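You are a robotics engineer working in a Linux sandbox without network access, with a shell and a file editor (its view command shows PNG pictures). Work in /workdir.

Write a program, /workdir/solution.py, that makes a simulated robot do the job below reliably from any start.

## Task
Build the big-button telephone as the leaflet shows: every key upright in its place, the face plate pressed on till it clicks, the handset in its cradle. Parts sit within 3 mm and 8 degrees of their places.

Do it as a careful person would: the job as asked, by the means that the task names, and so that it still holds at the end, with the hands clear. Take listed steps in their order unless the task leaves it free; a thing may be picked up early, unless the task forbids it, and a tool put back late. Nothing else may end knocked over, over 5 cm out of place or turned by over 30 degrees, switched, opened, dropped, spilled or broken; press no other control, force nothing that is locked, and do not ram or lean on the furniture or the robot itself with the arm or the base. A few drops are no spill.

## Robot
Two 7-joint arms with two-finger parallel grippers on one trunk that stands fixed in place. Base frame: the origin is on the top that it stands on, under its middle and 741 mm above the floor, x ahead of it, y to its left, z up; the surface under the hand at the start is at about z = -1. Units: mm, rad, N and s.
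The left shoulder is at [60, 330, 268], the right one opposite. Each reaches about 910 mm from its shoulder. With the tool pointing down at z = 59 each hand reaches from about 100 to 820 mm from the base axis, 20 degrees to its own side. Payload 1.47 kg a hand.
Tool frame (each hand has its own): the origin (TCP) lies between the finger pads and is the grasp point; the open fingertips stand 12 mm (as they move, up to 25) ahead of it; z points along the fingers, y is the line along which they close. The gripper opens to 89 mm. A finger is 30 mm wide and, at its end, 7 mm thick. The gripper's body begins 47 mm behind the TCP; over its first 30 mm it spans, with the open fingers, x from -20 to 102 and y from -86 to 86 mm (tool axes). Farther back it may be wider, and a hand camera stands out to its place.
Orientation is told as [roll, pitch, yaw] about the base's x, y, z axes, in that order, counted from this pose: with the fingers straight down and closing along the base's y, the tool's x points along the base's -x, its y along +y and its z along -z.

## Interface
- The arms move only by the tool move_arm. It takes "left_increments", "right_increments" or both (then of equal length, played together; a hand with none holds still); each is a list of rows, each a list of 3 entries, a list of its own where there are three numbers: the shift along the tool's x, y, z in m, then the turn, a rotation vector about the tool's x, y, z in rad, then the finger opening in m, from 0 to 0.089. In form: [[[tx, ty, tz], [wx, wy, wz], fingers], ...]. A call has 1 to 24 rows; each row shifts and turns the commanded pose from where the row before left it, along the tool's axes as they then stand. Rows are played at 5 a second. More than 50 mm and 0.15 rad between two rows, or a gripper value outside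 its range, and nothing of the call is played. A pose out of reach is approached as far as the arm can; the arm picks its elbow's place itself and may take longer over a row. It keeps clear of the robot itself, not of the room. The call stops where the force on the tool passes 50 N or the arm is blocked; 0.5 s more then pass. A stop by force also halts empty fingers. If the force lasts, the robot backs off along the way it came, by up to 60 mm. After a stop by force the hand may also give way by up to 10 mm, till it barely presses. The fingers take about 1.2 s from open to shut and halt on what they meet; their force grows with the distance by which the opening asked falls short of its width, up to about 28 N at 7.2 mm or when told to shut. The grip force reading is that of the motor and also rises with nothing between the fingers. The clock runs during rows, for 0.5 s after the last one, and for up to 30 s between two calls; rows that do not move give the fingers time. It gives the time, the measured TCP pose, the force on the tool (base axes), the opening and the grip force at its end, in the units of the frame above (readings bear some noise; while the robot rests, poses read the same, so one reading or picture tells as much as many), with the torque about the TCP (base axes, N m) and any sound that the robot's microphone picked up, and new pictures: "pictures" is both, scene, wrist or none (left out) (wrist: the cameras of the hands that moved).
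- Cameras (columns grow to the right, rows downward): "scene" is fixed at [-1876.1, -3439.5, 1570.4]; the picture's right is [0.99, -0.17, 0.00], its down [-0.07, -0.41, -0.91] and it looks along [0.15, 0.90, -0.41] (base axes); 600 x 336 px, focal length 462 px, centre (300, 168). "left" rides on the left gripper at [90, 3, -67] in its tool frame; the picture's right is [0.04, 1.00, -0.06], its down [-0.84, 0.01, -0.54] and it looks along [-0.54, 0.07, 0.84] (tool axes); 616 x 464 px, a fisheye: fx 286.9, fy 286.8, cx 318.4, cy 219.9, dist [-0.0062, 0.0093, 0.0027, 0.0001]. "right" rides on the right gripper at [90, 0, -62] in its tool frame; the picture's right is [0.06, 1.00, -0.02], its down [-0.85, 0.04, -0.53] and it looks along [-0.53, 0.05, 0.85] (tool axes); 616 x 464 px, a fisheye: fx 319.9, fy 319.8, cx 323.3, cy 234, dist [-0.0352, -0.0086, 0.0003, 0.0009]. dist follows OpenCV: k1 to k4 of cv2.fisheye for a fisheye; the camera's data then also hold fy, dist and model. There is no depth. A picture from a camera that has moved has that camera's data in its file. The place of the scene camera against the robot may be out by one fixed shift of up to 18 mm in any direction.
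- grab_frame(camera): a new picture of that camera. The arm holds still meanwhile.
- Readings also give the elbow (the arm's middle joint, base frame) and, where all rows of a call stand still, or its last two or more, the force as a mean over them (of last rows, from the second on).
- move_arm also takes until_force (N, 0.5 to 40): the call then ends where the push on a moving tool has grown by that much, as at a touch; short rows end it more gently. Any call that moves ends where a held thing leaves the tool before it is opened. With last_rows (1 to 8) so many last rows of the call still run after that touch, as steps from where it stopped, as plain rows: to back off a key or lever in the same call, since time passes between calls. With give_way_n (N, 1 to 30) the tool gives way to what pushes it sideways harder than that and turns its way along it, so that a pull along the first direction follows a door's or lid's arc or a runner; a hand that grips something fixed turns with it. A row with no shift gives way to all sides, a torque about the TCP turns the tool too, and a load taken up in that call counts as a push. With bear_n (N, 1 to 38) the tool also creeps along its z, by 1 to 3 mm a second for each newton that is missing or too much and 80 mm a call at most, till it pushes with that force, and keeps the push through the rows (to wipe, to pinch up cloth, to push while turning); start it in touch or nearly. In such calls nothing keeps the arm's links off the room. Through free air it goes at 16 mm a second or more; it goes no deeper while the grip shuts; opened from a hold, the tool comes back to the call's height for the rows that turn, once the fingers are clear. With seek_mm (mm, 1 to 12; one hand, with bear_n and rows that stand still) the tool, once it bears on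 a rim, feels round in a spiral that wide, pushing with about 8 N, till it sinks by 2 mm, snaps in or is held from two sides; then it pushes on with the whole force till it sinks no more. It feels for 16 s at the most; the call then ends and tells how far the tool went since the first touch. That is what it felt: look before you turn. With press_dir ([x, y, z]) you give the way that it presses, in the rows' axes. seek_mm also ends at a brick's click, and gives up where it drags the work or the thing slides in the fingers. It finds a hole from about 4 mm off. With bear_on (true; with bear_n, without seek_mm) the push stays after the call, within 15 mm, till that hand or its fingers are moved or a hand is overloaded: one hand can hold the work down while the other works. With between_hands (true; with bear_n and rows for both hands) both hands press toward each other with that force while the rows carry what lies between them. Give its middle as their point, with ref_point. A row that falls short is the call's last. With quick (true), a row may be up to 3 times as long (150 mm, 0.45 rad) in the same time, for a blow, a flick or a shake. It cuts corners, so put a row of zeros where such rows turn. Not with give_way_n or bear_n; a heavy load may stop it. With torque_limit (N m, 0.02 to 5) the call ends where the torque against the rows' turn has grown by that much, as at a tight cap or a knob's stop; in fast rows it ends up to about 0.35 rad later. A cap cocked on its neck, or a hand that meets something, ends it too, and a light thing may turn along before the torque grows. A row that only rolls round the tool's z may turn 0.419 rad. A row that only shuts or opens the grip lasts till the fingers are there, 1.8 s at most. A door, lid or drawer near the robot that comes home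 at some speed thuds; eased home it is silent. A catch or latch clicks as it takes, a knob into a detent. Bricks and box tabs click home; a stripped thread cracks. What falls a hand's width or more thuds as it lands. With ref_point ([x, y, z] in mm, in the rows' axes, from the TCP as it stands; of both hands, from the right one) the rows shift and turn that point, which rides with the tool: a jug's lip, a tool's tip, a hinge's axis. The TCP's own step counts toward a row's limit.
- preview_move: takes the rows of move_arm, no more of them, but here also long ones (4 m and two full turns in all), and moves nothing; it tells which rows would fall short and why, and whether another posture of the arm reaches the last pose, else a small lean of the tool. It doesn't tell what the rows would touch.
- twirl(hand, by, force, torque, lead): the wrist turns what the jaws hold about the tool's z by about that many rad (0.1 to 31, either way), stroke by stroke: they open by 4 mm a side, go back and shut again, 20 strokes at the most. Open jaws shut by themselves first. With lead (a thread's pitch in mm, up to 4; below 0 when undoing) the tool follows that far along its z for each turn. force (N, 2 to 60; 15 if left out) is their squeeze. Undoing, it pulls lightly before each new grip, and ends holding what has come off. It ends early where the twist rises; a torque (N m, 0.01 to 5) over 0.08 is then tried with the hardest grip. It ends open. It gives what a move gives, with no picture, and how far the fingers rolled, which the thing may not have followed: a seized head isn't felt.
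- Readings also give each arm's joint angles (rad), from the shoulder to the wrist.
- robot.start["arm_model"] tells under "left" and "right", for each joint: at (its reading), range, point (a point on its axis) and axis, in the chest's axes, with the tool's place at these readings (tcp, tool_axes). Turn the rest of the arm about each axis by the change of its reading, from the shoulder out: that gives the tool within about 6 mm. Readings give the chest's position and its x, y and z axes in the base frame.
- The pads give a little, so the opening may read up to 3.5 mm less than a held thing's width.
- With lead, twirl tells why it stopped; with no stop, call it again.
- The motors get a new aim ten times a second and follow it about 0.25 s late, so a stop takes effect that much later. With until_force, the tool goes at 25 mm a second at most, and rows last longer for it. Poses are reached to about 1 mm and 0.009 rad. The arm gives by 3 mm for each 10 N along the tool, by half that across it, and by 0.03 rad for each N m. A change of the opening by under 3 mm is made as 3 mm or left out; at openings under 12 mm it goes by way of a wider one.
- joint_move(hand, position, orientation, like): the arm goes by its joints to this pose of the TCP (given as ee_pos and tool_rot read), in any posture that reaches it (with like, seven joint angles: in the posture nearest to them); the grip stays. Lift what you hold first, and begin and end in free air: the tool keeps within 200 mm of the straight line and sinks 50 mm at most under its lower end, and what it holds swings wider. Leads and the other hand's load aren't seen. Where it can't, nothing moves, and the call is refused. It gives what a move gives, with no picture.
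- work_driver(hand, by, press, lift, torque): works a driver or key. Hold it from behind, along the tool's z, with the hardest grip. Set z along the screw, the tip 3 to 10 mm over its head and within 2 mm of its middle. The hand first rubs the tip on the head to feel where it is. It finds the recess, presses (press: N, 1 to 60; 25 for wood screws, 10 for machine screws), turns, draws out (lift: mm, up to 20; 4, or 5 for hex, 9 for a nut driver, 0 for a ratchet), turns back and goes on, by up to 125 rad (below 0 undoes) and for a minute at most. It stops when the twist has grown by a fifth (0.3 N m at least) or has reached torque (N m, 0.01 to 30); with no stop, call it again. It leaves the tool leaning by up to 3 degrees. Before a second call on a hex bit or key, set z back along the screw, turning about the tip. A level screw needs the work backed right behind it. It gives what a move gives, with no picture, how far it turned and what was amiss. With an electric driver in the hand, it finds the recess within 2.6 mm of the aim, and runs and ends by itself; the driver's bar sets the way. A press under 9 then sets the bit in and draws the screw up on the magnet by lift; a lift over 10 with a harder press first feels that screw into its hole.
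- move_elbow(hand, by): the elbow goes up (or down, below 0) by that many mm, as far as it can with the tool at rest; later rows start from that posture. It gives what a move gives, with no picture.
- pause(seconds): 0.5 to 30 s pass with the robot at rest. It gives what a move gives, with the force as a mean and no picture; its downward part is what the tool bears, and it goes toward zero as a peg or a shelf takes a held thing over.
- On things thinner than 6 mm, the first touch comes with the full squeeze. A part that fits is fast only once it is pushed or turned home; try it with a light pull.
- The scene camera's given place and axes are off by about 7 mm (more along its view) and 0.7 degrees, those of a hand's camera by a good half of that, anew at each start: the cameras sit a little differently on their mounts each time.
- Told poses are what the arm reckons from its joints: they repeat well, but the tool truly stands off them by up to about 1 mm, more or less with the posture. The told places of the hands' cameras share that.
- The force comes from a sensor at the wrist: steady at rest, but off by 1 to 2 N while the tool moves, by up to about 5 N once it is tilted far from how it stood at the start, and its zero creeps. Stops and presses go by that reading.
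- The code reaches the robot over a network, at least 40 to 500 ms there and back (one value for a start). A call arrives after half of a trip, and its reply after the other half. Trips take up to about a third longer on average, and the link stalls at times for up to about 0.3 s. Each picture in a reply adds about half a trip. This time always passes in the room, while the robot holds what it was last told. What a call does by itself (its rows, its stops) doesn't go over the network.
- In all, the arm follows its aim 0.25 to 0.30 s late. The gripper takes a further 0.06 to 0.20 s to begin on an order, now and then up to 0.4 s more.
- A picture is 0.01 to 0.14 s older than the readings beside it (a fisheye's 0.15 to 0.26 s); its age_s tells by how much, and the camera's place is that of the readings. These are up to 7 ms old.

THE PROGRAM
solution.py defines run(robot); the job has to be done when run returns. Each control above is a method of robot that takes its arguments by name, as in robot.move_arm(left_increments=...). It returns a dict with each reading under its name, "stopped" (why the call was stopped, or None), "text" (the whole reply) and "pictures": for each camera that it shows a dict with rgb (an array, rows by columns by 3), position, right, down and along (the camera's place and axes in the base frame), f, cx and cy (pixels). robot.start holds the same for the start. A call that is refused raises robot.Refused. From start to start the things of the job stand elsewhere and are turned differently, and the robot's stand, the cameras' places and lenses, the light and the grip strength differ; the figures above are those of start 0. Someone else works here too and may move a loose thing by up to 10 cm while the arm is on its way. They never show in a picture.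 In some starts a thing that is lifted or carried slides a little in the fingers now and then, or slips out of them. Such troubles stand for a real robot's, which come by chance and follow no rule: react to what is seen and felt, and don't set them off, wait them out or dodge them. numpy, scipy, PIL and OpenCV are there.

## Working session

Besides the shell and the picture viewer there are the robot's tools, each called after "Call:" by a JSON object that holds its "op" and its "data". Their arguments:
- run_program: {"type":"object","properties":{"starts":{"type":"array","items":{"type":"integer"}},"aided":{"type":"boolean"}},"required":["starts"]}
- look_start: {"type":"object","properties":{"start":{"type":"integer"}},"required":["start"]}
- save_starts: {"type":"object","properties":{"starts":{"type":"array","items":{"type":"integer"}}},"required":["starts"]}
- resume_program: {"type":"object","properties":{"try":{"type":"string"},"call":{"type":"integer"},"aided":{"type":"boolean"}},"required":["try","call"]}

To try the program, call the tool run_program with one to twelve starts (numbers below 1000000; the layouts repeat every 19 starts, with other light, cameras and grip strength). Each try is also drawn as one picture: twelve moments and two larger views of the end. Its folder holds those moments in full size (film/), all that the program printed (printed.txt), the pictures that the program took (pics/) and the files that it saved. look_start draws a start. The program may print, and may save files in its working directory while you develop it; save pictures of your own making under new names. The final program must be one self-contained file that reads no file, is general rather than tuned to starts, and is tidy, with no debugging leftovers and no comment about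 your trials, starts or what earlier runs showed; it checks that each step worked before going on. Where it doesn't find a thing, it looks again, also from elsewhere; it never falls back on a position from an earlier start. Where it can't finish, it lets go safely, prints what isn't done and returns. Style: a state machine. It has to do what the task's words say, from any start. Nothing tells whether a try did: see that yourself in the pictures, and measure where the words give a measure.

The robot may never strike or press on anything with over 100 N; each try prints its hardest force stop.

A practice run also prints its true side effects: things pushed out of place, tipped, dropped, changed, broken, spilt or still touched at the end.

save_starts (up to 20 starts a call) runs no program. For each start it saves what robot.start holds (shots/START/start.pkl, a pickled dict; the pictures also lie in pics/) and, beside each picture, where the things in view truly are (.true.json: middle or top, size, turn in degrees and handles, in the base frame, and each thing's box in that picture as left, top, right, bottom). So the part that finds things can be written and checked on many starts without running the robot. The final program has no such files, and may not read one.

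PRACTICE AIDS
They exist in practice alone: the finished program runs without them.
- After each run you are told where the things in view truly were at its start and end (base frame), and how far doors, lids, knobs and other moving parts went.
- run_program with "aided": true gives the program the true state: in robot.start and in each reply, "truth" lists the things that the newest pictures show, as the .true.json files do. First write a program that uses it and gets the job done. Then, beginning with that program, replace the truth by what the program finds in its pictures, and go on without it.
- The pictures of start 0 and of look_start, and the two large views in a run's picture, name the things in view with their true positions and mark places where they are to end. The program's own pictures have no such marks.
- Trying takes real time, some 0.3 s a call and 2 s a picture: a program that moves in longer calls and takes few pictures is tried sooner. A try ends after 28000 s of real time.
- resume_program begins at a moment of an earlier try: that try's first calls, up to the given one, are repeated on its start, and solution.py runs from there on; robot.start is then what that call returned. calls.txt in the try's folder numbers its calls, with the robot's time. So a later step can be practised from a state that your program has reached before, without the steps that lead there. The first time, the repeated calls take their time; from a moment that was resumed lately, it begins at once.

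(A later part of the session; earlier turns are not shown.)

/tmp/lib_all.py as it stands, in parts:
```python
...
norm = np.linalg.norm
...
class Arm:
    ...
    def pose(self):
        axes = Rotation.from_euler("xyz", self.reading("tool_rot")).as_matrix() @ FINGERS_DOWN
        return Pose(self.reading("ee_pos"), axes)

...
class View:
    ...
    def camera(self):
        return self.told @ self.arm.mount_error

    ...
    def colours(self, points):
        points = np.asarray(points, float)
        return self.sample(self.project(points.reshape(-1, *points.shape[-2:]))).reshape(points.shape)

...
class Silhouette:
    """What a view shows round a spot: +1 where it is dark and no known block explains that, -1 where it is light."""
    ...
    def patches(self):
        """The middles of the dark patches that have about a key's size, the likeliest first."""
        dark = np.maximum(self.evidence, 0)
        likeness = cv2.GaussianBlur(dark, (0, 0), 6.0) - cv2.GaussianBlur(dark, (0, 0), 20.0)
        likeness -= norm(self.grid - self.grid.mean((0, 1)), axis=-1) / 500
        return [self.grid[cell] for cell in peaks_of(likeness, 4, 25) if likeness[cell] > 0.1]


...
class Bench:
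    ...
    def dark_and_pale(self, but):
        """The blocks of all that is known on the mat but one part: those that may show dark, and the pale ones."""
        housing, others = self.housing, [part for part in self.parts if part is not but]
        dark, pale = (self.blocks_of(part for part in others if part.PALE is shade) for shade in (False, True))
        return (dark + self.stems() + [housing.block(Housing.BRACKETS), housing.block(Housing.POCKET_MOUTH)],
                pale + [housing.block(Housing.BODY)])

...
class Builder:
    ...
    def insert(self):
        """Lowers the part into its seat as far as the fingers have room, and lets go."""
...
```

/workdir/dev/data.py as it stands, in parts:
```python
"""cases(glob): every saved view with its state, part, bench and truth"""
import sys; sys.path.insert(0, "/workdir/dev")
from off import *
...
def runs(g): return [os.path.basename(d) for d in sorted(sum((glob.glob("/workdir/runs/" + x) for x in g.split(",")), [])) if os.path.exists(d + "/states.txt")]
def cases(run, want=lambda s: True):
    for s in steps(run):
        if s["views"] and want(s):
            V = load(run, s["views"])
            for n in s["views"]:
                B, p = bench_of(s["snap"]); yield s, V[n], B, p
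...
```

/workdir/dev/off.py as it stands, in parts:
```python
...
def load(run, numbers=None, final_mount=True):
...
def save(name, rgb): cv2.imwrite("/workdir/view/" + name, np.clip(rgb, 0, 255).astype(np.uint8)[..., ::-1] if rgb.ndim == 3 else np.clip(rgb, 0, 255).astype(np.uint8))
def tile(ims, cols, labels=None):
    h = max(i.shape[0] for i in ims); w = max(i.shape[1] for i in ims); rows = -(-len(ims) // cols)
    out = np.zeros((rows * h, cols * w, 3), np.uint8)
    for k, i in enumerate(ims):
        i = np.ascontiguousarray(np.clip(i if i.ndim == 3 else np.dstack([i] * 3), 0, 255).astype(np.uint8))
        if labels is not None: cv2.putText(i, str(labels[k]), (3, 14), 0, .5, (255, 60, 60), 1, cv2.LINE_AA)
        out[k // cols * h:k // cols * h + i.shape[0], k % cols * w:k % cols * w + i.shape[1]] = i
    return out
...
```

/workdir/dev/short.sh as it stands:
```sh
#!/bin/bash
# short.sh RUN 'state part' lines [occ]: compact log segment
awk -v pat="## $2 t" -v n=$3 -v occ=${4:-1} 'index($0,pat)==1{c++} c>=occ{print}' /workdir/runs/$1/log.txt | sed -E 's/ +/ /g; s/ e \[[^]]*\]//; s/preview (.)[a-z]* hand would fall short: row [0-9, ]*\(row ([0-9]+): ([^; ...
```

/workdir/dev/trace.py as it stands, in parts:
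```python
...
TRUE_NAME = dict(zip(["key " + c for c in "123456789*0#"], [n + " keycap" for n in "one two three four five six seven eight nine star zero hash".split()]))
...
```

Call:
{"op": "run_program", "data": {"starts": [25,36,29,7,5], "aided": true}}

```text
start 25: the program ran to its end; ended at 3318 s after 1745 calls; force stops 0; side effects: none; picture: runs/020_start25/film.png
truly, at the start (base frame, mm): telephone circuit board middle [484.0, -220.0, 10.0], turned -141.0 degrees; display module middle [376.0, -427.0, 7.0], turned -103.0 degrees; speaker capsule middle [433.0, 262.0, 4.0], turned -108.0 degrees; one keycap middle [331.0, -169.0, 5.0], turned 71.0 degrees; two keycap middle [456.0, 95.0, 5.0], turned 52.0 degrees; three keycap middle [226.0, -317.0, 5.0], turned -153.0 degrees; four keycap middle [199.0, -258.0, -2.0], turned 42.0 degrees; five keycap middle [443.0, -408.0, 5.0], turned 137.0 degrees; six keycap middle [335.0, -231.0, 5.0], turned 55.0 degrees; seven keycap middle [299.0, -425.0, 5.0], turned 79.0 degrees; eight keycap middle [518.0, -425.0, 5.0], turned 128.0 degrees; nine keycap middle [273.0, -224.0, 5.0], turned -146.0 degrees; star keycap middle [223.0, -129.0, 5.0], turned 32.0 degrees; zero keycap middle [389.0, -144.0, 5.0], turned 132.0 degrees; hash keycap middle [136.0, -272.0, -2.0], turned -99.0 degrees; cordless handset middle [314.0, 410.0, 16.0], turned -117.0 degrees
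truly, at the end (base frame, mm): telephone circuit board middle [381.0, -57.0, 20.0], turned -80.0 degrees; display module middle [381.0, -57.0, 26.0], turned -80.0 degrees; speaker capsule middle [309.0, 32.0, 27.0], turned -129.0 degrees; one keycap middle [326.0, -35.0, 33.0], turned -80.0 degrees; two keycap middle [331.0, -66.0, 35.0], turned -80.0 degrees; three keycap middle [228.0, -318.0, 5.0], turned -153.0 degrees; four keycap middle [302.0, -39.0, 34.0], turned -80.0 degrees; five keycap middle [416.0, -283.0, 5.0], turned -35.0 degrees; six keycap middle [300.0, -81.0, 37.0], turned -19.0 degrees; seven keycap middle [345.0, -215.0, 8.0], turned 174.0 degrees; eight keycap middle [380.0, -195.0, 5.0], turned -10.0 degrees; nine keycap middle [320.0, -207.0, 5.0], turned -129.0 degrees; star keycap middle [359.0, -271.0, 12.0], turned 136.0 degrees; zero keycap middle [405.0, -190.0, 8.0], turned 98.0 degrees; hash keycap middle [136.0, -272.0, -2.0], turned -99.0 degrees; cordless handset middle [313.0, 410.0, 16.0], turned -117.0 degrees

start 36: the program ran to its end; ended at 2445 s after 1263 calls; force stops 0; side effects: phone board is still touched; picture: runs/020_start36/film.png
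truly, at the start (base frame, mm): telephone circuit board middle [479.0, -125.0, 13.0], turned -147.0 degrees; display module middle [449.0, -229.0, 12.0], turned -164.0 degrees; speaker capsule middle [436.0, 417.0, 8.0], turned -116.0 degrees; one keycap middle [554.0, -252.0, 6.0], turned -134.0 degrees; two keycap middle [356.0, -27.0, 10.0], turned -141.0 degrees; three keycap middle [211.0, -312.0, 10.0], turned 129.0 degrees; four keycap middle [373.0, -311.0, 10.0], turned 64.0 degrees; five keycap middle [478.0, 117.0, 10.0], turned -43.0 degrees; six keycap middle [514.0, 0.0, 10.0], turned -113.0 degrees; seven keycap middle [114.0, -191.0, 2.0], turned -161.0 degrees; eight keycap middle [274.0, -255.0, 10.0], turned -101.0 degrees; nine keycap middle [78.0, 32.0, 2.0], turned 78.0 degrees; star keycap middle [324.0, -75.0, 10.0], turned -151.0 degrees; zero keycap middle [289.0, -335.0, 10.0], turned -54.0 degrees; hash keycap middle [154.0, -124.0, 2.0], turned -79.0 degrees; cordless handset middle [328.0, 484.0, 21.0], turned -180.0 degrees
truly, at the end (base frame, mm): telephone circuit board middle [384.0, 72.0, 18.0], turned -87.0 degrees; display module middle [384.0, 73.0, 24.0], turned -88.0 degrees; speaker capsule middle [324.0, 171.0, 30.0], turned -150.0 degrees; one keycap middle [331.0, 102.0, 32.0], turned -87.0 degrees; two keycap middle [333.0, 69.0, 32.0], turned -87.0 degrees; three keycap middle [335.0, 36.0, 32.0], turned -87.0 degrees; four keycap middle [306.0, 100.0, 32.0], turned -87.0 degrees; five keycap middle [472.0, -114.0, 16.0], turned 143.0 degrees; six keycap middle [369.0, 28.0, 31.0], turned -87.0 degrees; seven keycap middle [107.0, -164.0, 8.0], turned -107.0 degrees; eight keycap middle [282.0, 66.0, 32.0], turned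 -87.0 degrees; nine keycap middle [284.0, 34.0, 32.0], turned -89.0 degrees; star keycap middle [485.0, -124.0, 16.0], turned -45.0 degrees; hash keycap middle [173.0, 3.0, 5.0], turned -76.0 degrees; cordless handset middle [328.0, 484.0, 21.0], turned -180.0 degrees; face plate middle [300.0, 310.0, 18.0], turned -85.0 degrees

start 29: the program ran to its end; ended at 1886 s after 946 calls; force stops 0; side effects: none; picture: runs/020_start29/film.png
truly, at the start (base frame, mm): telephone circuit board middle [487.0, -116.0, 13.0], turned 96.0 degrees; display module middle [353.0, -270.0, 10.0], turned -47.0 degrees; speaker capsule middle [502.0, 353.0, 7.0], turned -45.0 degrees; one keycap middle [336.0, -335.0, 9.0], turned -144.0 degrees; two keycap middle [506.0, 32.0, 9.0], turned 71.0 degrees; three keycap middle [376.0, -131.0, 9.0], turned 5.0 degrees; four keycap middle [266.0, -119.0, 9.0], turned -176.0 degrees; five keycap middle [552.0, -250.0, 1.0], turned -175.0 degrees; six keycap middle [269.0, -159.0, 9.0], turned -103.0 degrees; seven keycap middle [292.0, -335.0, 9.0], turned 151.0 degrees; eight keycap middle [478.0, 91.0, 9.0], turned 16.0 degrees; nine keycap middle [292.0, -79.0, 9.0], turned 146.0 degrees; star keycap middle [362.0, -66.0, 9.0], turned 95.0 degrees; zero keycap middle [198.0, -125.0, 6.0], turned -147.0 degrees; hash keycap middle [241.0, -289.0, 9.0], turned -42.0 degrees; cordless handset middle [414.0, 438.0, 22.0], turned -92.0 degrees
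truly, at the end (base frame, mm): telephone circuit board middle [395.0, 80.0, 16.0], turned -89.0 degrees; display module middle [395.0, 80.0, 22.0], turned 91.0 degrees; speaker capsule middle [339.0, 180.0, 28.0], turned -81.0 degrees; one keycap middle [344.0, 110.0, 31.0], turned -90.0 degrees; two keycap middle [345.0, 78.0, 31.0], turned -89.0 degrees; three keycap middle [345.0, 46.0, 31.0], turned -90.0 degrees; four keycap middle [338.0, -128.0, 9.0], turned -91.0 degrees; five keycap middle [320.0, 78.0, 31.0], turned -89.0 degrees; six keycap middle [320.0, 46.0, 31.0], turned -89.0 degrees; seven keycap middle [294.0, 109.0, 31.0], turned -89.0 degrees; eight keycap middle [295.0, 78.0, 31.0], turned -89.0 degrees; nine keycap middle [295.0, 46.0, 31.0], turned -88.0 degrees; star keycap middle [269.0, 109.0, 31.0], turned -89.0 degrees; zero keycap middle [127.0, -219.0, 1.0], turned -55.0 degrees; hash keycap middle [257.0, 30.0, 33.0], turned -43.0 degrees; cordless handset middle [414.0, 438.0, 22.0], turned -92.0 degrees

start 7: the program ran to its end; ended at 2493 s after 1293 calls; force stops 0; side effects: deskphone key two on the floor; picture: runs/020_start7/film.png
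truly, at the start (base frame, mm): telephone circuit board middle [464.0, -160.0, 11.0], turned 88.0 degrees; display module middle [483.0, -361.0, 8.0], turned -13.0 degrees; speaker capsule middle [422.0, 248.0, 5.0], turned -113.0 degrees; one keycap middle [244.0, -308.0, 6.0], turned 125.0 degrees; two keycap middle [349.0, -284.0, 6.0], turned -12.0 degrees; three keycap middle [197.0, -105.0, 6.0], turned 81.0 degrees; four keycap middle [260.0, -250.0, 6.0], turned -70.0 degrees; five keycap middle [446.0, -19.0, 6.0], turned -179.0 degrees; six keycap middle [321.0, -379.0, 6.0], turned 48.0 degrees; seven keycap middle [394.0, -80.0, 6.0], turned 22.0 degrees; eight keycap middle [352.0, -79.0, 6.0], turned -177.0 degrees; nine keycap middle [227.0, -199.0, 6.0], turned 3.0 degrees; star keycap middle [447.0, 70.0, 6.0], turned 67.0 degrees; zero keycap middle [265.0, -371.0, 6.0], turned -124.0 degrees; hash keycap middle [409.0, -320.0, 6.0], turned -62.0 degrees; cordless handset middle [380.0, 406.0, 19.0], turned -89.0 degrees
truly, at the end (base frame, mm): telephone circuit board middle [359.0, 30.0, 14.0], turned -85.0 degrees; display module middle [360.0, 30.0, 23.0], turned 95.0 degrees; speaker capsule middle [294.0, 124.0, 26.0], turned -115.0 degrees; one keycap middle [518.0, -133.0, 3.0], turned -85.0 degrees; three keycap middle [311.0, -6.0, 28.0], turned -85.0 degrees; four keycap middle [257.0, -59.0, 9.0], turned 7.0 degrees; five keycap middle [283.0, 23.0, 28.0], turned -84.0 degrees; six keycap middle [286.0, -8.0, 28.0], turned -85.0 degrees; seven keycap middle [256.0, 51.0, 28.0], turned -85.0 degrees; eight keycap middle [258.0, 21.0, 28.0], turned -85.0 degrees; nine keycap middle [261.0, -12.0, 28.0], turned -85.0 degrees; star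 keycap middle [231.0, 49.0, 28.0], turned -84.0 degrees; zero keycap middle [511.0, 6.0, 3.0], turned 5.0 degrees; hash keycap middle [237.0, -14.0, 28.0], turned -84.0 degrees; cordless handset middle [374.0, 410.0, 19.0], turned -91.0 degrees; face plate middle [263.0, 258.0, 14.0], turned -82.0 degrees

start 5: the program ran to its end; ended at 954 s after 398 calls; force stops 0; side effects: deskphone key four is still touched; picture: runs/020_start5/film.png
truly, at the start (base frame, mm): telephone circuit board middle [479.0, -116.0, 11.0], turned -93.0 degrees; display module middle [465.0, -305.0, 8.0], turned 36.0 degrees; speaker capsule middle [475.0, 360.0, 5.0], turned 4.0 degrees; one keycap middle [459.0, 37.0, 6.0], turned -66.0 degrees; two keycap middle [319.0, -49.0, 6.0], turned 163.0 degrees; three keycap middle [394.0, -207.0, 6.0], turned -19.0 degrees; five keycap middle [509.0, -212.0, 6.0], turned 55.0 degrees; six keycap middle [489.0, -15.0, 6.0], turned 123.0 degrees; seven keycap middle [200.0, -146.0, 6.0], turned 110.0 degrees; eight keycap middle [467.0, 185.0, 6.0], turned 64.0 degrees; star keycap middle [312.0, -167.0, 6.0], turned 5.0 degrees; hash keycap middle [132.0, -225.0, -2.0], turned 81.0 degrees; cordless handset middle [345.0, 500.0, 20.0], turned -69.0 degrees; face plate middle [311.0, 316.0, 15.0], turned -88.0 degrees; telephone leaflet middle [633.0, 133.0, 119.0], turned -89.0 degrees; telephone base middle [330.0, 106.0, 16.0], turned -90.0 degrees
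truly, at the end (base frame, mm): telephone circuit board middle [386.0, 71.0, 14.0], turned -90.0 degrees; display module middle [386.0, 71.0, 20.0], turned 90.0 degrees; speaker capsule middle [329.0, 176.0, 26.0], turned -38.0 degrees; one keycap middle [241.0, 228.0, 9.0], turned 168.0 degrees; two keycap middle [334.0, 71.0, 29.0], turned -89.0 degrees; three keycap middle [334.0, 38.0, 29.0], turned -90.0 degrees; four keycap middle [49.0, -206.0, 35.0], turned -73.0 degrees; five keycap middle [509.0, -212.0, 6.0], turned 55.0 degrees; six keycap middle [489.0, -15.0, 6.0], turned 123.0 degrees; seven keycap middle [200.0, -146.0, 6.0], turned 110.0 degrees; eight keycap middle [467.0, 185.0, 6.0], turned 64.0 degrees; nine keycap middle [60.0, 81.0, -2.0], turned -158.0 degrees; star keycap middle [312.0, -167.0, 6.0], turned 5.0 degrees; zero keycap middle [61.0, -134.0, -2.0], turned -45.0 degrees; hash keycap middle [132.0, -225.0, -2.0], turned 81.0 degrees; cordless handset middle [345.0, 500.0, 20.0], turned -69.0 degrees
CRASH ~~~~~~~~~~~^^^^^^^^^^^^^^^^^^^^^^^^^^^^^^^^^^^^
           ~~~~~~~~~~~~^^
Refused: row 1 steps farther than a row can; nothing moved
```

```bash
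cd /workdir; for s in 25 36 29 7 5; do echo "== $s"; grep -E "DROP|GAVE UP|tumbled dark|^key .*:|^Traceback" runs/020_start$s/log.txt | grep -v "practice drop" | sed -E "s/\{'name.*'centre': (\[[^]]*\]).*'tilt': ([0-9.]*).*/\1 tilt \2/; s/ +/ /g" | cut -c1-150 | uniq -c | sed -E 's/^ *1 //' > /tmp/s$s.txt; wc -l /tmp/s$s.txt; done; cat /tmp/s29.txt; tail -25 runs/020_start5/log.txt | cut -c1-150
```

```text
== 25
109 /tmp/s25.txt
== 36
76 /tmp/s36.txt
== 29
36 /tmp/s29.txt
== 7
66 /tmp/s7.txt
== 5
16 /tmp/s5.txt
 DROP 0 key 1 [343.14 109.11 45.49] [346.0, 91.0, 36.0] tilt 32
 tumbled dark 0.77 light 0.00 [0.31 0.31 0.77 0.99] (346.0, 87.0, 29.7) yaw -93.3 tilt 38.3 TRUE-est [-0.3 -0. 1.2] yaw -2 tilt 32
 DROP 1 key 2 [389.8 65.48 54.18] [406.0, 65.0, 37.0] tilt 0
 tumbled dark 0.56 light 0.07 [0.84 0.98 0.43 0.43] (405.7, 64.6, 30.9) yaw -36.6 tilt 0.1 TRUE-est [ 0.3 0.4 -0.5] yaw 1 tilt 0
 DROP 0 key 3 [345.3 45.8 45.6] [346.0, 49.0, 37.0] tilt 30
 tumbled dark 0.62 light 0.02 [-0.1 0.98 0.31 0.31] (346.6, 44.9, 31.4) yaw -89.5 tilt 38.1 TRUE-est [-1. -0. 0.4] yaw 1 tilt 30
 DROP 0 key 4 [319.27 110.18 54.18] [313.0, 133.0, 33.0] tilt 90
      6 key 4, locate: no key shows there
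GAVE UP key 4
 DROP 2 key 5 [300.11 181.84 52.75] [264.0, 178.0, 25.0] tilt 24
 tumbled dark 0.78 light 0.05 [-0.08 0.98 0.36 0.36] (260.8, 178.7, 18.5) yaw -97.0 tilt 23.1 TRUE-est [ 0.6 -0.4 0.4] yaw -4 tilt 24
 DROP 1 key 6 [320.68 45.74 54.02] [305.0, -12.0, 9.0] tilt 0
 DROP 0 key 7 [293.58 108.92 54.2 ] [288.0, 62.0, 36.0] tilt 90
 tumbled dark 0.82 light 0.02 [ 0.28 0.28 -0.06 0.23] (296.2, 61.1, 34.6) yaw 9.7 tilt 144.8 TRUE-est [-4.4 1.3 6.8] yaw -79 tilt 90
 tumbled dark 0.84 light 0.01 [0.08 0.08 0.94 0.81] (387.7, -123.6, 9.6) yaw -132.8 tilt 89.6 TRUE-est [0.4 0. 1.4] yaw -0 tilt 90
 DROP 1 key 8 [437.75 87.91 54.11] [456.0, 88.0, 9.0] tilt 0
 DROP 0 key 9 [294.44 45.8 45.14] [295.0, 46.0, 31.0] tilt 2
 tumbled dark 0.53 light 0.06 [ 0.95 -0.07 0.4 0.4 ] (296.0, 46.9, 22.8) yaw -84.5 tilt 10.5 TRUE-est [-0.1 -0.1 1.7] yaw -3 tilt 2
 DROP 1 key * [268.69 110.06 54.26] [200.0, 70.0, 7.0] tilt 26
 tumbled dark 0.85 light 0.01 [0.37 0.37 0.75 0.97] (204.5, 70.6, -1.0) yaw -57.3 tilt 25.9 TRUE-est [-1.6 -0.3 2. ] yaw -5 tilt 26
 DROP 3 key 0 [ 169.8 -140.12 48.46] [127.0, -219.0, 1.0] tilt 180
      6 key 0, locate: no key shows there
GAVE UP key 0
 DROP 1 key # [270.53 45.33 46.45] [257.0, 30.0, 33.0] tilt 90
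 tumbled dark 0.77 light 0.03 [0. 0. 0.08 0.08] (311.1, 128.2, 31.3) yaw -37.8 tilt 96.1 TRUE-est [ -59. -102.6 2.4] yaw -5 tilt 90
key #, inspect: not where it was
 tumbled dark 0.79 light 0.02 [ 0.44 0.44 -0.07 -0.07] (282.6, -102.8, 13.9) yaw -9.3 tilt 175.0 TRUE-est [-26.1 132.6 25.7] yaw -34 tilt 90
 tumbled dark 0.72 light 0.02 [0.04 0.04 0.08 0.08] (349.7, -105.0, 10.4) yaw -72.1 tilt 92.3 TRUE-est [-86.4 136.8 22.8] yaw 29 tilt 90
key #, inspect: not where it was
 tumbled dark 0.82 light 0.01 [-0.07 -0.07 0.44 0.44] (318.0, -88.1, 14.4) yaw -103.1 tilt 173.9 TRUE-est [-61.4 117.5 25.1] yaw 60 tilt 90
 tumbled dark 0.83 light 0.01 [ 0.42 0.42 -0.08 -0.08] (350.1, -46.1, 13.8) yaw 111.9 tilt 171.1 TRUE-est [-92.9 77.1 25.8] yaw -155 tilt 90
 tumbled dark 0.84 light 0.00 [0.02 0.02 0.11 0.11] (342.0, -79.9, 13.6) yaw -110.5 tilt 91.7 TRUE-est [-82.5 116. 19.6] yaw 68 tilt 90
key #, inspect: not where it was
 tumbled dark 0.88 light 0.00 [ 0.45 0.45 -0.07 0.71] (338.3, -128.5, 1.1) yaw 89.4 tilt 2.1 TRUE-est [-81. 158.4 25.3] yaw -132 tilt 90
key #, inspect: not where it was
GAVE UP key #
      mv l t949.9 n1 [  49.2 -206.7   24.3] rot [  0.5  -0.3 -73.5] e [ 0.4 -0.8  0.3] F [-0.1 -0.6  0.5] w 20.0 28.1 q [ 1.2  0.6  0.4  2.  -0.4  0.7
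      mv l t951.0 n2 [  49.5 -206.5   38.1] rot [  0.5  -0.4 -73.5] e [ 0.7 -0.6  0.1] F [-0.1 -0.5  0. ] w 20.0 28.1 q [ 1.2  0.5  0.5  2.  -0.4  0.7
## align key 4 t951.0 cpu 219 real 1504
      mv l t952.5 n24 [  49.3 -206.2   60.9] rot [  0.5  -0.3 -73.5] e [-141.8 -135.8  -23. ] F [-0.2 -0.4 -0.2] w 20.0 27.8 q [ 1.1  0.5  0.5  2.  -0
      mv l t953.5 n16 [  49.3 -206.2   60.7] rot [  0.5  -0.3 -73.5] e [-240.6 -230.1  -23.1] F [-0.1 -0.3  0. ] w 20.0 27.6 q [ 1.1  0.5  0.5  2.  -0
Traceback (most recent call last):
  File "solution.py", line 1985, in run
    try: MAIN(robot)
         ~~~~^^^^^^^
  File "solution.py", line 1990, in MAIN
    def MAIN(robot): Builder(robot).run()
                     ~~~~~~~~~~~~~~~~~~^^
  File "solution.py", line 1476, in run
    state = trace_state(self, state)  # DEV
  File "solution.py", line 1976, in trace_state
    return HOOK(b, state)
  File "solution.py", line 2012, in HOOK
    arm.reply = b.robot.move_arm(**{arm.side + "_increments": rows}); arm.aim = arm.pose; arm.grip(0.); b.last_seen = arm.pose(g.held.p)
                ~~~~~~~~~~~~~~~~^^^^^^^^^^^^^^^^^^^^^^^^^^^^^^^^^^^^
Refused: row 1 steps farther than a row can; nothing moved
```

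```bash
cd /workdir && grep -A3 "## align key 4" runs/020_start5/log.txt | cut -c1-600; grep -B30 "## align key 4" runs/020_start5/log.txt | sed -E 's/ +/ /g' | cut -c1-200 | tail -22
```

```text
## align key 4 t951.0 cpu 219 real 1504
      mv l t952.5 n24 [  49.3 -206.2   60.9] rot [  0.5  -0.3 -73.5] e [-141.8 -135.8  -23. ] F [-0.2 -0.4 -0.2] w 20.0 27.8 q [ 1.1  0.5  0.5  2.  -0.3  0.8 -2.6]   ['left hand out of reach, approached as far as the arm can: row 2 (row 2: the arm would meet the other arm; short by 23.0 mm and 0.0 rad)']
      mv l t953.5 n16 [  49.3 -206.2   60.7] rot [  0.5  -0.3 -73.5] e [-240.6 -230.1  -23.1] F [-0.1 -0.3  0. ] w 20.0 27.6 q [ 1.1  0.5  0.5  2.  -0.3  0.8 -2.6]   ["left hand out of reach, approached as far as the arm can: row 1 (row 1: the arm would meet the robot's body; short by 9.0 mm and 0.14 rad)"]
Traceback (most recent call last):
## inspect key 4 t916.2 cpu 218 real 1465
 mv r t923.9 n24 [ 435.3 -388. 300.4] rot [ 0.4 -3.1 -149.5] e [0.5 0.1 1.2] F [-0.7 -0.4 0.1] w 88.8 0.1 q [-0.4 -0.3 0.3 2.1 0. 1.3 -0.7] 
 mv r t925.5 n4 [ 480.2 -439.4 331.4] rot [ 0.2 -0.2 179.9] e [0.2 0.6 1.4] F [-0.1 -0.4 0. ] w 88.8 0.0 q [-0.5 -0.2 0.3 1.9 0. 1.4 -0.3] 
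 mv r t929.7 n1 [ 480.1 -439.7 331.3] rot [ 0.1 -0.4 180. ] e [0.1 0.2 0.6] F [-0.5 -0.2 -0.2] w 88.8 0.0 q [ 2.2 0.2 -2.6 1.9 0.1 1.4 -0.3] {'swivel': 2.7} 
 mv l t933.6 n1 [480.5 440. 330. ] rot [ 0.1 0. 179.6] e [ 0.1 -0.3 0. ] F [ 0.1 -0.5 -0.3] w 60.1 0.1 q [-0.2 -0.2 -0. 1.9 -0. 1.4 -0.3] {'swivel': 0.0} 
 mv l t939.4 n24 [186.7 -0.1 156.8] rot [-0.9 -0.4 -4.3] e [ 0.2 -0.2 0.1] F [-0.2 -0.3 0. ] w 36.0 0.0 q [ 0.9 -0.3 0.3 2.6 0.1 0.9 -2.1] 
 mv l t942.6 n12 [ 50.9 -205.3 75.9] rot [ 0. -1.4 -73. ] e [ 1.2 -0.6 -0.2] F [ 0. -0.3 0.1] w 36.0 0.0 q [ 1.1 0.5 0.5 2. -0.3 0.8 -2.6] 
 view 82 
 note key 4 (48.7, -205.7, -7.5) yaw -73.8 tilt 0.3 0.99
## pick key 4 t942.6 cpu 219 real 1492
 mv l t945.4 n6 [ 50.3 -205.4 45.2] rot [ 0. -0.8 -73. ] e [1.5 0.2 0.4] F [ 0. -0.3 -0.1] w 36.0 0.2 q [ 1.1 0.5 0.5 2. -0.4 0.7 -2.6] 
 view 83 
 free 0.99 (48.7, -205.9, -8.0) yaw -73.6 tilt 0.2
 pick 0.99 (48.8, -205.9, -8.0) yaw -73.6 tilt 0.0 TRUE-est [ 0.2 -1.1 -0.8] yaw -0 tilt 0
 grasp lean 0.00 width 19.6 open 36 rough 0 left 0.00
 mv l t946.6 n1 [ 50.3 -205.4 45.2] rot [ 0. -0.9 -73.5] e [1.5 0.5 0.3] F [-0.2 -0.3 0. ] w 36.0 0.0 q [ 1.1 0.5 0.5 2. -0.4 0.7 -2.6] 
 mv l t948.2 n3 [ 49.2 -206.7 24.1] rot [ 0.5 -0.3 -73.5] e [ 0.4 -0.8 0.1] F [-0.2 -0.3 0. ] w 36.0 0.1 q [ 1.2 0.6 0.4 2. -0.4 0.7 -2.6] {'until_force': 5.0} 
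 mv l t949.9 n1 [ 49.2 -206.7 24.3] rot [ 0.5 -0.3 -73.5] e [ 0.4 -0.8 0.3] F [-0.1 -0.6 0.5] w 20.0 28.1 q [ 1.2 0.6 0.4 2. -0.4 0.7 -2.6] 
 mv l t951.0 n2 [ 49.5 -206.5 38.1] rot [ 0.5 -0.4 -73.5] e [ 0.7 -0.6 0.1] F [-0.1 -0.5 0. ] w 20.0 28.1 q [ 1.2 0.5 0.5 2. -0.4 0.7 -2.6] 
## align key 4 t951.0 cpu 219 real 1504
```

```bash
cd /workdir && dev/short.sh 020_start29 'align key 4' 40 1 150; dev/short.sh 020_start29 'align key 0' 30 1 150
```

```text
## align key 4 t562.6
 mv l t564.4 n5 [285.2 -37.3 84.8] rot [ -0.1 0.2 123.4] F [-0.1 0.5 0. ] w 26.0 28.1 q [-0.2 0.3 1.3 2.4 -0.5 0.7 0.4] 
 mv l t568.0 n1 [319. 110.3 85.2] rot [ 0.2 0.3 -179. ] F [-0.2 0.6 -0.3] w 0.0 20.9 q [-1.4 0.4 2. 2.7 -0.5 0.7 1.1] 
 view 63 
 DROP 0 key 4 [319.27 110.18 54.18] {'name': 'four keycap', 'centre': [313.0, 133.0, 33.0], 'size': [26.0, 19.0, 13.0], 'yaw': 133.0, 'tilt': 90, 'foo
key 4, align: practice drop
 mv l t571.3 n12 [481.1 439.1 330.5] rot [ -0.2 -0.3 -179.8] F [-0.2 0.6 -0.3] w 0.0 20.9 q [-1.8 0.7 2. 1.9 -0.7 1.6 0.3] 
 mv l t574.4 n1 [480.7 439.1 330.7] rot [ -0.3 -0.4 -179.9] F [-0.2 0.7 -0.3] w 0.0 21.2 q [-0.2 -0.1 -0. 1.9 -0. 1.4 -0.2] {'swivel': 0.0} 
## inspect key 4 t574.4
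## search key 4 t574.4
 mv l t580.0 n24 [418.6 115.9 143. ] rot [ 2.6 18.9 -0.4] F [-0.1 0.5 -0.5] w 88.9 0.1 q [ 0.2 0.2 0.3 2.1 0.1 1.2 -2.7] 
 mv l t581.4 n4 [416. 102.8 135.3] rot [-0.3 19.9 -8.4] F [-0.1 0.4 -0.5] w 88.9 0.1 q [ 0.2 0.2 0.3 2. 0.1 1.2 -2.8] 
 view 64 
 mv l t605.7 n6 [474.1 165. 134.6] rot [-0.3 19.8 2.4] F [-0.1 0.5 -0.5] w 88.9 0.1 q [ 0.1 0.3 0.2 1.9 0.1 1.2 -2.8] 
 view 65 
 note key 8 (476.3, 93.6, 11.4) yaw 17.5 tilt 3.1 0.95
 mv l t633.6 n12 [141.5 59.2 134.9] rot [ -0.1 20. -51.5] F [-0.3 0.7 -0.4] w 88.9 0.0 q [ 0.6 -0.3 0.6 2.5 0.3 1.2 -3. ] 
 view 66 
## locate key 4 t633.6
key 4, locate: no key shows there
## regroup key 4 t633.6
## inspect key 4 t633.6
## search key 4 t633.6
 mv l t657.3 n24 [395.4 345.1 280.6] rot [ 0.3 -4.9 128. ] F [-0.2 0.8 -0.6] w 88.9 0.0 q [-0.5 -0.5 0.4 2.3 0.1 1.3 -1.1] 
 mv l t659.4 n7 [479.3 440.5 329.8] rot [ 0. 0.2 -179.9] F [ 0.1 0.7 -0.8] w 88.9 0.1 q [-0.7 -0.2 0.4 1.9 0.1 1.4 -0.3] 
 mv l t663.7 n1 [478.9 440.5 329.8] rot [ -0.1 0. 179.9] F [ 0. 0.6 -0.4] w 88.9 0.1 q [ 2.2 0.2 -2.5 1.9 0.1 1.4 -0.4] {'swivel': 2.7} 
 mv r t668.1 n1 [ 482.3 -438.7 329.5] rot [ -0.7 0.3 -179.7] F [-0.4 0.2 -0.5] w 0.0 20.1 q [-0.2 -0.1 -0. 1.9 0. 1.4 -0.3] {'swivel': 0.0} 
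 mv r t673.6 n24 [117.9 -6.3 135. ] rot [ -0.1 20.2 -11.5] F [-0.3 0.2 -0.6] w 88.9 0.0 q [ 0.9 -0.3 0.3 2.6 0.5 0.9 -2.1] 
 mv r t674.5 n1 [118. -6.4 135. ] rot [ -0.1 20.1 -11.6] F [-0.3 0.2 -0.4] w 88.9 0.1 q [ 0.9 -0.3 0.3 2.6 0.5 0.9 -2.1] 
 view 67 
## locate key 4 t674.5
 mv r t682.2 n24 [74.2 -2.1 94.8] rot [ 0.1 -0.1 -178.6] F [-0.2 0.2 -0.5] w 88.9 0.1 q [ 0.8 -0.3 0.8 2.7 0.4 0.7 1.2] 
 mv r t683.1 n1 [74.2 -2.1 94.8] rot [ 0.1 -0.2 -178.6] F [-0.1 0.2 -0.5] w 88.9 0.1 q [ 0.8 -0.3 0.8 2.7 0.4 0.7 1.2] 
 view 68 
key 4, locate: no key shows there
## regroup key 4 t683.1
## inspect key 4 t683.1
## search key 4 t683.1
 mv r t688.7 n24 [204.4 32.1 126.6] rot [-13.2 9.8 0.1] F [ 0.3 0.5 -0.6] w 88.9 0.1 q [ 0.6 0.1 0.5 2.2 0. 1.1 -2. ] 
 mv r t691.4 n10 [140. 56. 135.4] rot [ 0.1 20.2 53.9] F [-0.4 0.3 -0.5] w 88.9 0.1 q [ 0.7 0.2 0.7 2.1 0. 1.2 -2.8] 
## align key 0 t1426.6
 mv l t1428.0 n3 [ 189.1 -124.6 89.3] rot [-7.8 -0.1 31.1] F [ 0. 0. -0.4] w 19.1 27.7 q [ 0.3 0.3 1. 2.3 -0.5 0.6 -0.9] 
 mv l t1432.2 n1 [ 188.7 -125. 69.9] rot [-12.8 48.3 21.5] F [ 0. -0.1 -1. ] w 0.0 20.4 q [-0.3 1.1 1.2 2.4 -0.3 0.4 -1.6] 
 view 137 
 DROP 3 key 0 [ 169.8 -140.12 48.46] {'name': 'zero keycap', 'centre': [127.0, -219.0, 1.0], 'size': [26.0, 19.0, 13.0], 'yaw': -55.0, 'tilt': 180, 'f
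key 0, align: practice drop
 mv l t1437.7 n22 [482.8 438.8 330.9] rot [ -0.1 -0.2 179.8] F [ 0.1 0. -0.3] w 0.0 20.2 q [-2.1 0.3 2.1 1.9 -0.3 1.4 0. ] 
 mv l t1440.8 n1 [483. 439.1 330.8] rot [ -0.1 -0.2 180. ] F [-0.1 0. -0.4] w 0.0 19.9 q [-0.3 -0.1 0.1 1.9 0. 1.4 -0.3] {'swivel': 0.0} 
## inspect key 0 t1440.8
## search key 0 t1440.8
 mv l t1441.7 n1 [480.5 439.8 329.8] rot [ -0.1 -0.2 180. ] F [ 0. 0.1 -0.4] w 0.0 19.8 q [-0.3 -0.2 0.1 1.9 0. 1.4 -0.3] 
 mv l t1445.5 n1 [480.6 439.5 329.9] rot [ -0.2 -0.2 -180. ] F [-0.1 0.1 -0.5] w 0.0 20.2 q [ 2.2 0.2 -2.6 1.9 0.1 1.4 -0.3] {'swivel': 2.7} 
 mv r t1449.2 n1 [ 483.7 -439.8 329.4] rot [ -0.6 0.2 -179.3] F [ 0. 0.7 -0.1] w 0.0 21.1 q [-0.3 -0.1 0. 1.9 0. 1.4 -0.3] {'swivel': 0.0} 
 mv r t1454.8 n24 [ 284. -145.6 155.6] rot [-7. 16.2 1.4] F [0. 0.5 0. ] w 88.4 0.0 q [ 0.5 -0.3 0.2 2.5 0.1 1.2 -2.6] 
 mv r t1456.6 n6 [ 259.6 -109.3 134.2] rot [-0.2 20. 24.8] F [ 0.1 0.5 -0.1] w 88.4 0.1 q [ 0.6 -0.2 0.2 2.5 0.2 1.2 -2.9] 
 view 138 
## locate key 0 t1456.6
key 0, locate: no key shows there
## regroup key 0 t1456.6
## inspect key 0 t1456.6
## search key 0 t1456.6
 mv r t1461.3 n6 [ 229.1 -186.4 135.3] rot [ 0. 20.2 19.5] F [ 0.2 0.6 -0.2] w 88.4 0.0 q [ 0.5 -0.4 0.1 2.7 0.1 1.2 -3. ] 
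 view 139 
## locate key 0 t1461.3
key 0, locate: no key shows there
## regroup key 0 t1461.3
## inspect key 0 t1461.3
## search key 0 t1461.3
 mv r t1465.8 n4 [ 224.6 -194.8 135.5] rot [ 0. 20.2 18.8] F [ 0.1 0.6 -0.3] w 88.4 0.0 q [ 0.5 -0.5 0.1 2.7 0.1 1.2 -3. ] 
 view 140 
```

```bash
cd /workdir && export OMP_NUM_THREADS=1 OPENBLAS_NUM_THREADS=1 && cat > dev/t_sil.py <<'EOF'
"""t_sil.py run:view ... : picture and evidence of the dark patch search"""
import sys; sys.path.insert(0, "/workdir/dev")
from data import *
ims = []
for a in sys.argv[1:]:
    run, n = a.split(":"); n = int(n)
    for s, v, B, p in cases(run, lambda s: n in s["views"]):
        if v.number != n: continue
        spot = np.r_[v.camera.p[:2], B.housing.pose.p[2]]
        S = Silhouette(v, spot, 130, *B.dark_and_pale(p))
        im = np.ascontiguousarray(np.clip(v.colours(S.grid), 0, 255).astype(np.uint8)); ev = np.dstack([np.uint8(127 + 127 * S.evidence)] * 3).copy()
        for k, q in enumerate(S.patches()): cv2.putText(ev, str(k), tuple(int(x) for x in (q - S.grid[0, 0])[:2]), 0, .5, (255, 0, 0), 2)
        t = np.array(v.truth[TRUE_NAME[p.name]]["centre"]); cv2.circle(ev, tuple(int(x) for x in (t - S.grid[0, 0])[:2]), 22, (0, 255, 0), 1)
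        ims += [cv2.resize(x[::-1], None, fx=1.25, fy=1.25) for x in (im, ev)]
save("m.png", tile(ims, 4))
EOF
python3 dev/t_sil.py 020_start29:64 020_start29:66 020_start29:67 020_start29:138
```

```text
(no output)
```

View /workdir/view/m.png

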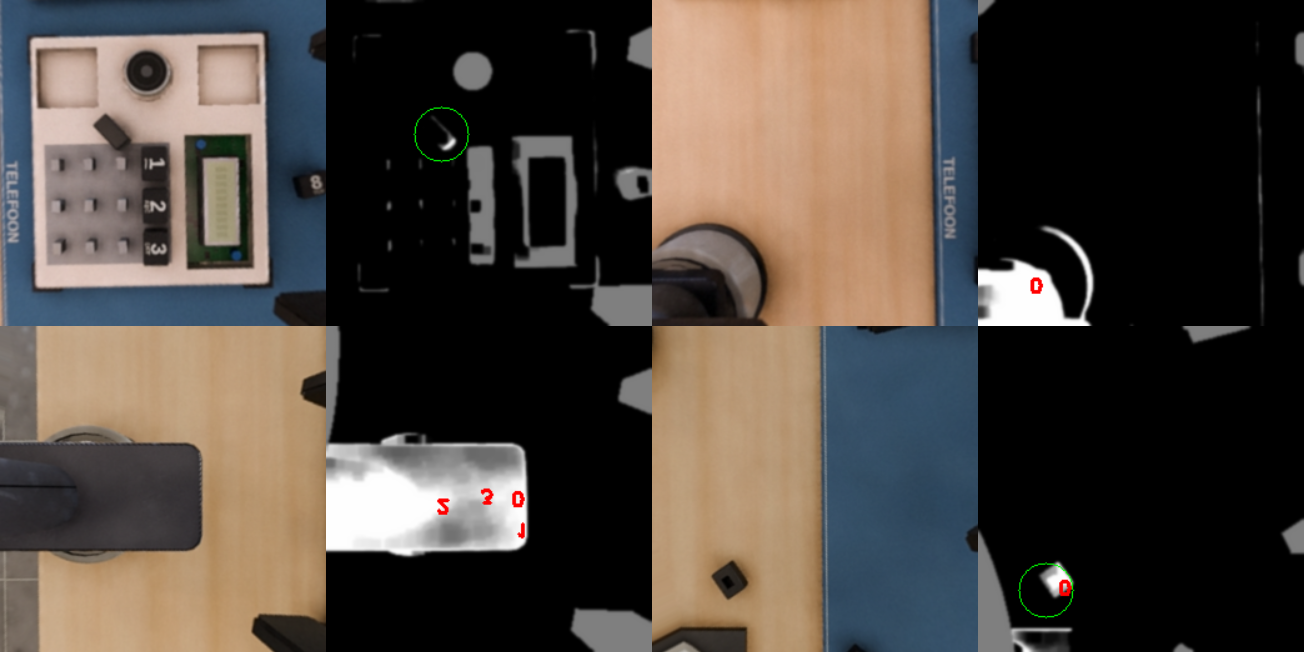

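```bash
cd /workdir && export OMP_NUM_THREADS=1 OPENBLAS_NUM_THREADS=1 && dev/short.sh 020_start25 'inspect key #' 36 1 190 | grep -v swivel; python3 - <<'EOF'
import sys; sys.path.insert(0, "/workdir/dev")
from data import *
ims=[load("020_start29",[138])[138].raw]
for s, v, B, p in cases("020_start25", lambda s: s["name"]=="key #" ):
    if len(ims)<4: ims.append(v.raw)
save("m.png", tile(ims,2))
EOF
```

```text
## inspect key # t3159.4
 mv r t3164.6 n21 [ 479.2 -440.4 330. ] rot [ -0.4 0.2 179.7] F [ 0.7 -1. -1.3] w 21.2 0.1 q [-1.7 0.8 2. 1.9 -0.7 1.7 0.4] 
 mv l t3175.8 n1 [480.5 440.4 328.9] rot [ -0.2 -0.4 179.8] F [-1.7 0.2 -0.3] w 88.4 0.0 q [-0.2 -0.1 -0. 1.9 -0. 1.4 -0.3] 
 mv r t3187.2 n15 [ 144.9 -273. 129.2] rot [ 0.4 -35.3 -168.3] F [ 0.8 -1.8 -1. ] w 47.2 0.1 q [ 0.1 -0.7 0.3 2.9 0.2 1.5 -0. ] 
 view 333 
 note key # (139.3, -271.5, -6.1) yaw -98.4 tilt 0.6 0.96
## pick key # t3187.2
 pv r row 4 the arm would meet the robot's body
 pv r row 17 the arm would meet the robot's body
 pv r row 24 the arm would meet the robot's body
 pv r row 9 the arm would meet the robot's body
 pv r row 17 the arm would meet the robot's body
 pv r row 24 the arm would meet the robot's body
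 pv r row 4 the arm would meet the robot's body
 pv r row 17 the arm would meet the robot's body
 pv r row 24 the arm would meet the robot's body
 pv r row 9 the arm would meet the robot's body
 pv r row 17 the arm would meet the robot's body
 pv r row 24 the arm would meet the robot's body
 pv r row 4 the arm would meet the robot's body
 pv r row 17 the arm would meet the robot's body
 pv r row 24 the arm would meet the robot's body
 pv r row 9 the arm would meet the robot's body
 pv r row 17 the arm would meet the robot's body
 pv r row 24 the arm would meet the robot's body
 pv r row 4 the arm would meet the robot's body
 pv r row 17 the arm would meet the robot's body
 pv r row 24 the arm would meet the robot's body
 pv r row 9 the arm would meet the robot's body
 pv r row 17 the arm would meet the robot's body
 pv r row 24 the arm would meet the robot's body
key #, pick: no way to take it
```

View /workdir/view/m.png

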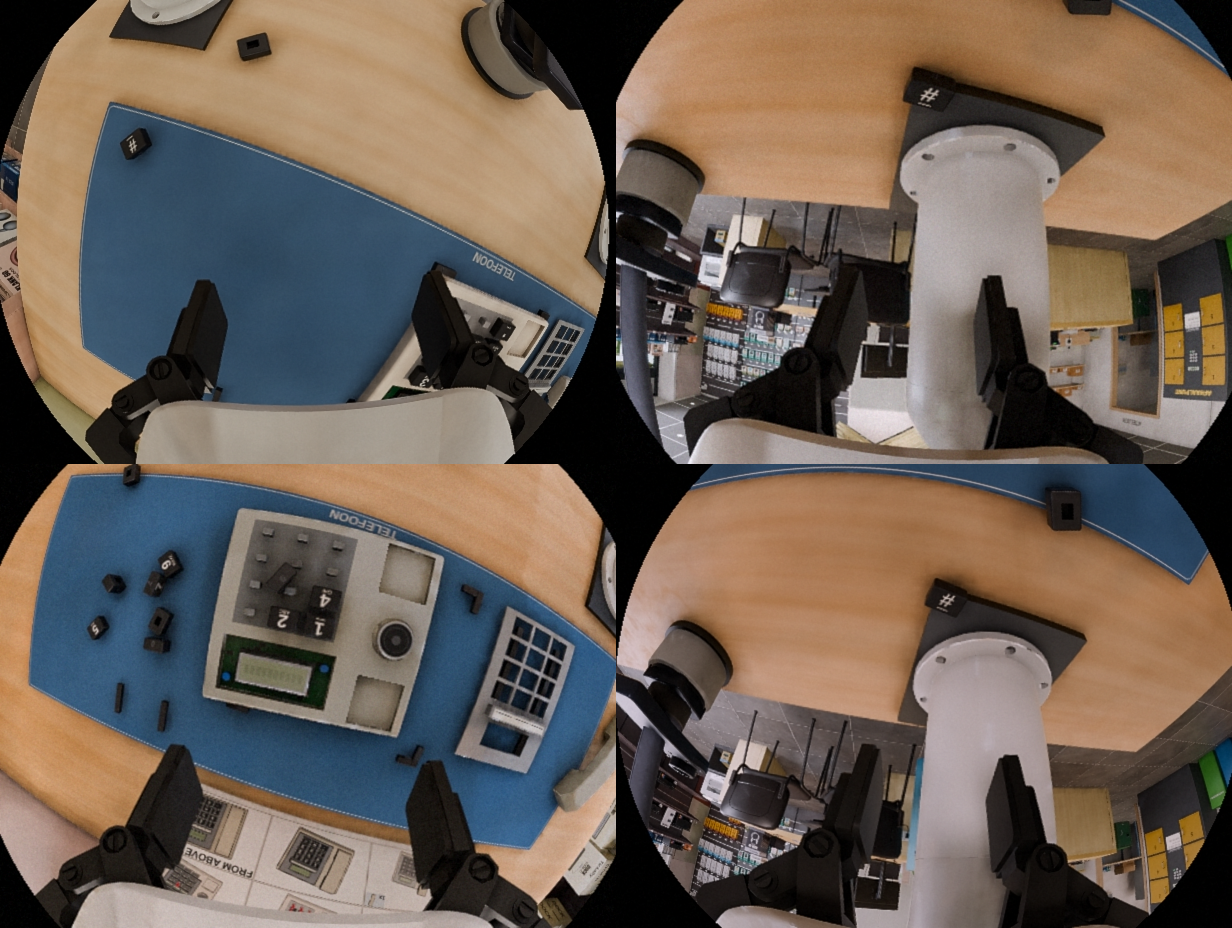

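```bash
cd /workdir && export OMP_NUM_THREADS=1 OPENBLAS_NUM_THREADS=1 && grep -E "CAL|refit|deck felt|housing" runs/020_start25/log.txt | sed -E 's/ +/ /g' | cut -c1-130 | head -16; python3 - <<'EOF'
import sys; sys.path.insert(0, "/workdir/dev")
from data import *
for run in runs("01[3-9]*,020*"):
    last=None
    for f in sorted(glob.glob(f"/workdir/runs/{run}/w*.pkl"))[:140:2]:
        d=pickle.load(open(f,"rb")); t=d["truth"].get("telephone base")
        if t and last is not None and (norm(np.subtract(t["centre"],last["centre"]))>4 ): print(run, f[-7:-4], d["time"], last["centre"], last["yaw"], "->", t["centre"], t["yaw"], t["tilt"])
        if t and last is None and t.get("tilt"): print(run, "starts", t["centre"], t["yaw"], t["tilt"])
        last=t or last
EOF
```

```text
 housing [np.float64(0.95), np.float64(0.95), np.float64(0.32)] (336.4, 7.3, 25.0) yaw -85.4 tilt 0.0 0.9902516812870588
 CAL 0.94 (329.6, 6.3, 20.5) yaw -85.5 tilt 0.0 0.9856 [ 0.81 -4.87 5.92] [ 0.91 -0.28 0.21]
 deck felt -0.7856641763892469
 housing [np.float64(0.95), np.float64(0.95), np.float64(0.95)] (328.3, 4.1, 25.0) yaw -85.8 tilt 0.0 0.9728337696276951
 CAL 0.94 (329.5, 6.9, 19.2) yaw -85.4 tilt 0.0 0.9870 [0.66 1.69 0.96] [ 0.13 0.33 -0.61]
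 deck felt 1.3277469434300144
 refit 0.95 (329.6, 6.7, 20.9) yaw -85.4 tilt 0.0 [ 0.15 -0.27 0.38] 198
 refit 0.98 (329.5, 6.8, 20.5) yaw -85.4 tilt 0.0 [-0.19 0.16 -0.01] 294
 refit 0.96 (329.5, 6.4, 19.7) yaw -85.5 tilt 0.0 [ 0.06 -0.46 -0.87] 247
 refit 0.99 (329.5, 6.2, 19.7) yaw -85.5 tilt 0.0 [ 0.03 -0.21 -0.82] 267
 refit 0.94 (329.7, 6.6, 20.9) yaw -85.5 tilt 0.0 [0.18 0.42 0.35] 205
 refit 0.97 (329.7, 6.6, 20.7) yaw -85.5 tilt 0.0 [0.01 0.06 0.12] 260
 refit 0.93 (329.4, 6.1, 19.8) yaw -85.5 tilt 0.0 [-0.37 -0.54 -0.79] 231
 refit 0.92 (329.8, 6.3, 19.8) yaw -85.5 tilt 0.0 [ 0.46 0.15 -0.78] 270
 refit 0.99 (329.4, 6.3, 19.8) yaw -85.5 tilt 0.0 [-0.44 0.01 -0.77] 237
 refit 0.98 (329.3, 6.3, 19.7) yaw -85.5 tilt 0.0 [-0.04 0.03 -0.83] 267
020_start25 098 1053.8 [329.0, 6.0, 14.0] -86.0 -> [324.0, -43.0, 21.0] -83.0 4
```

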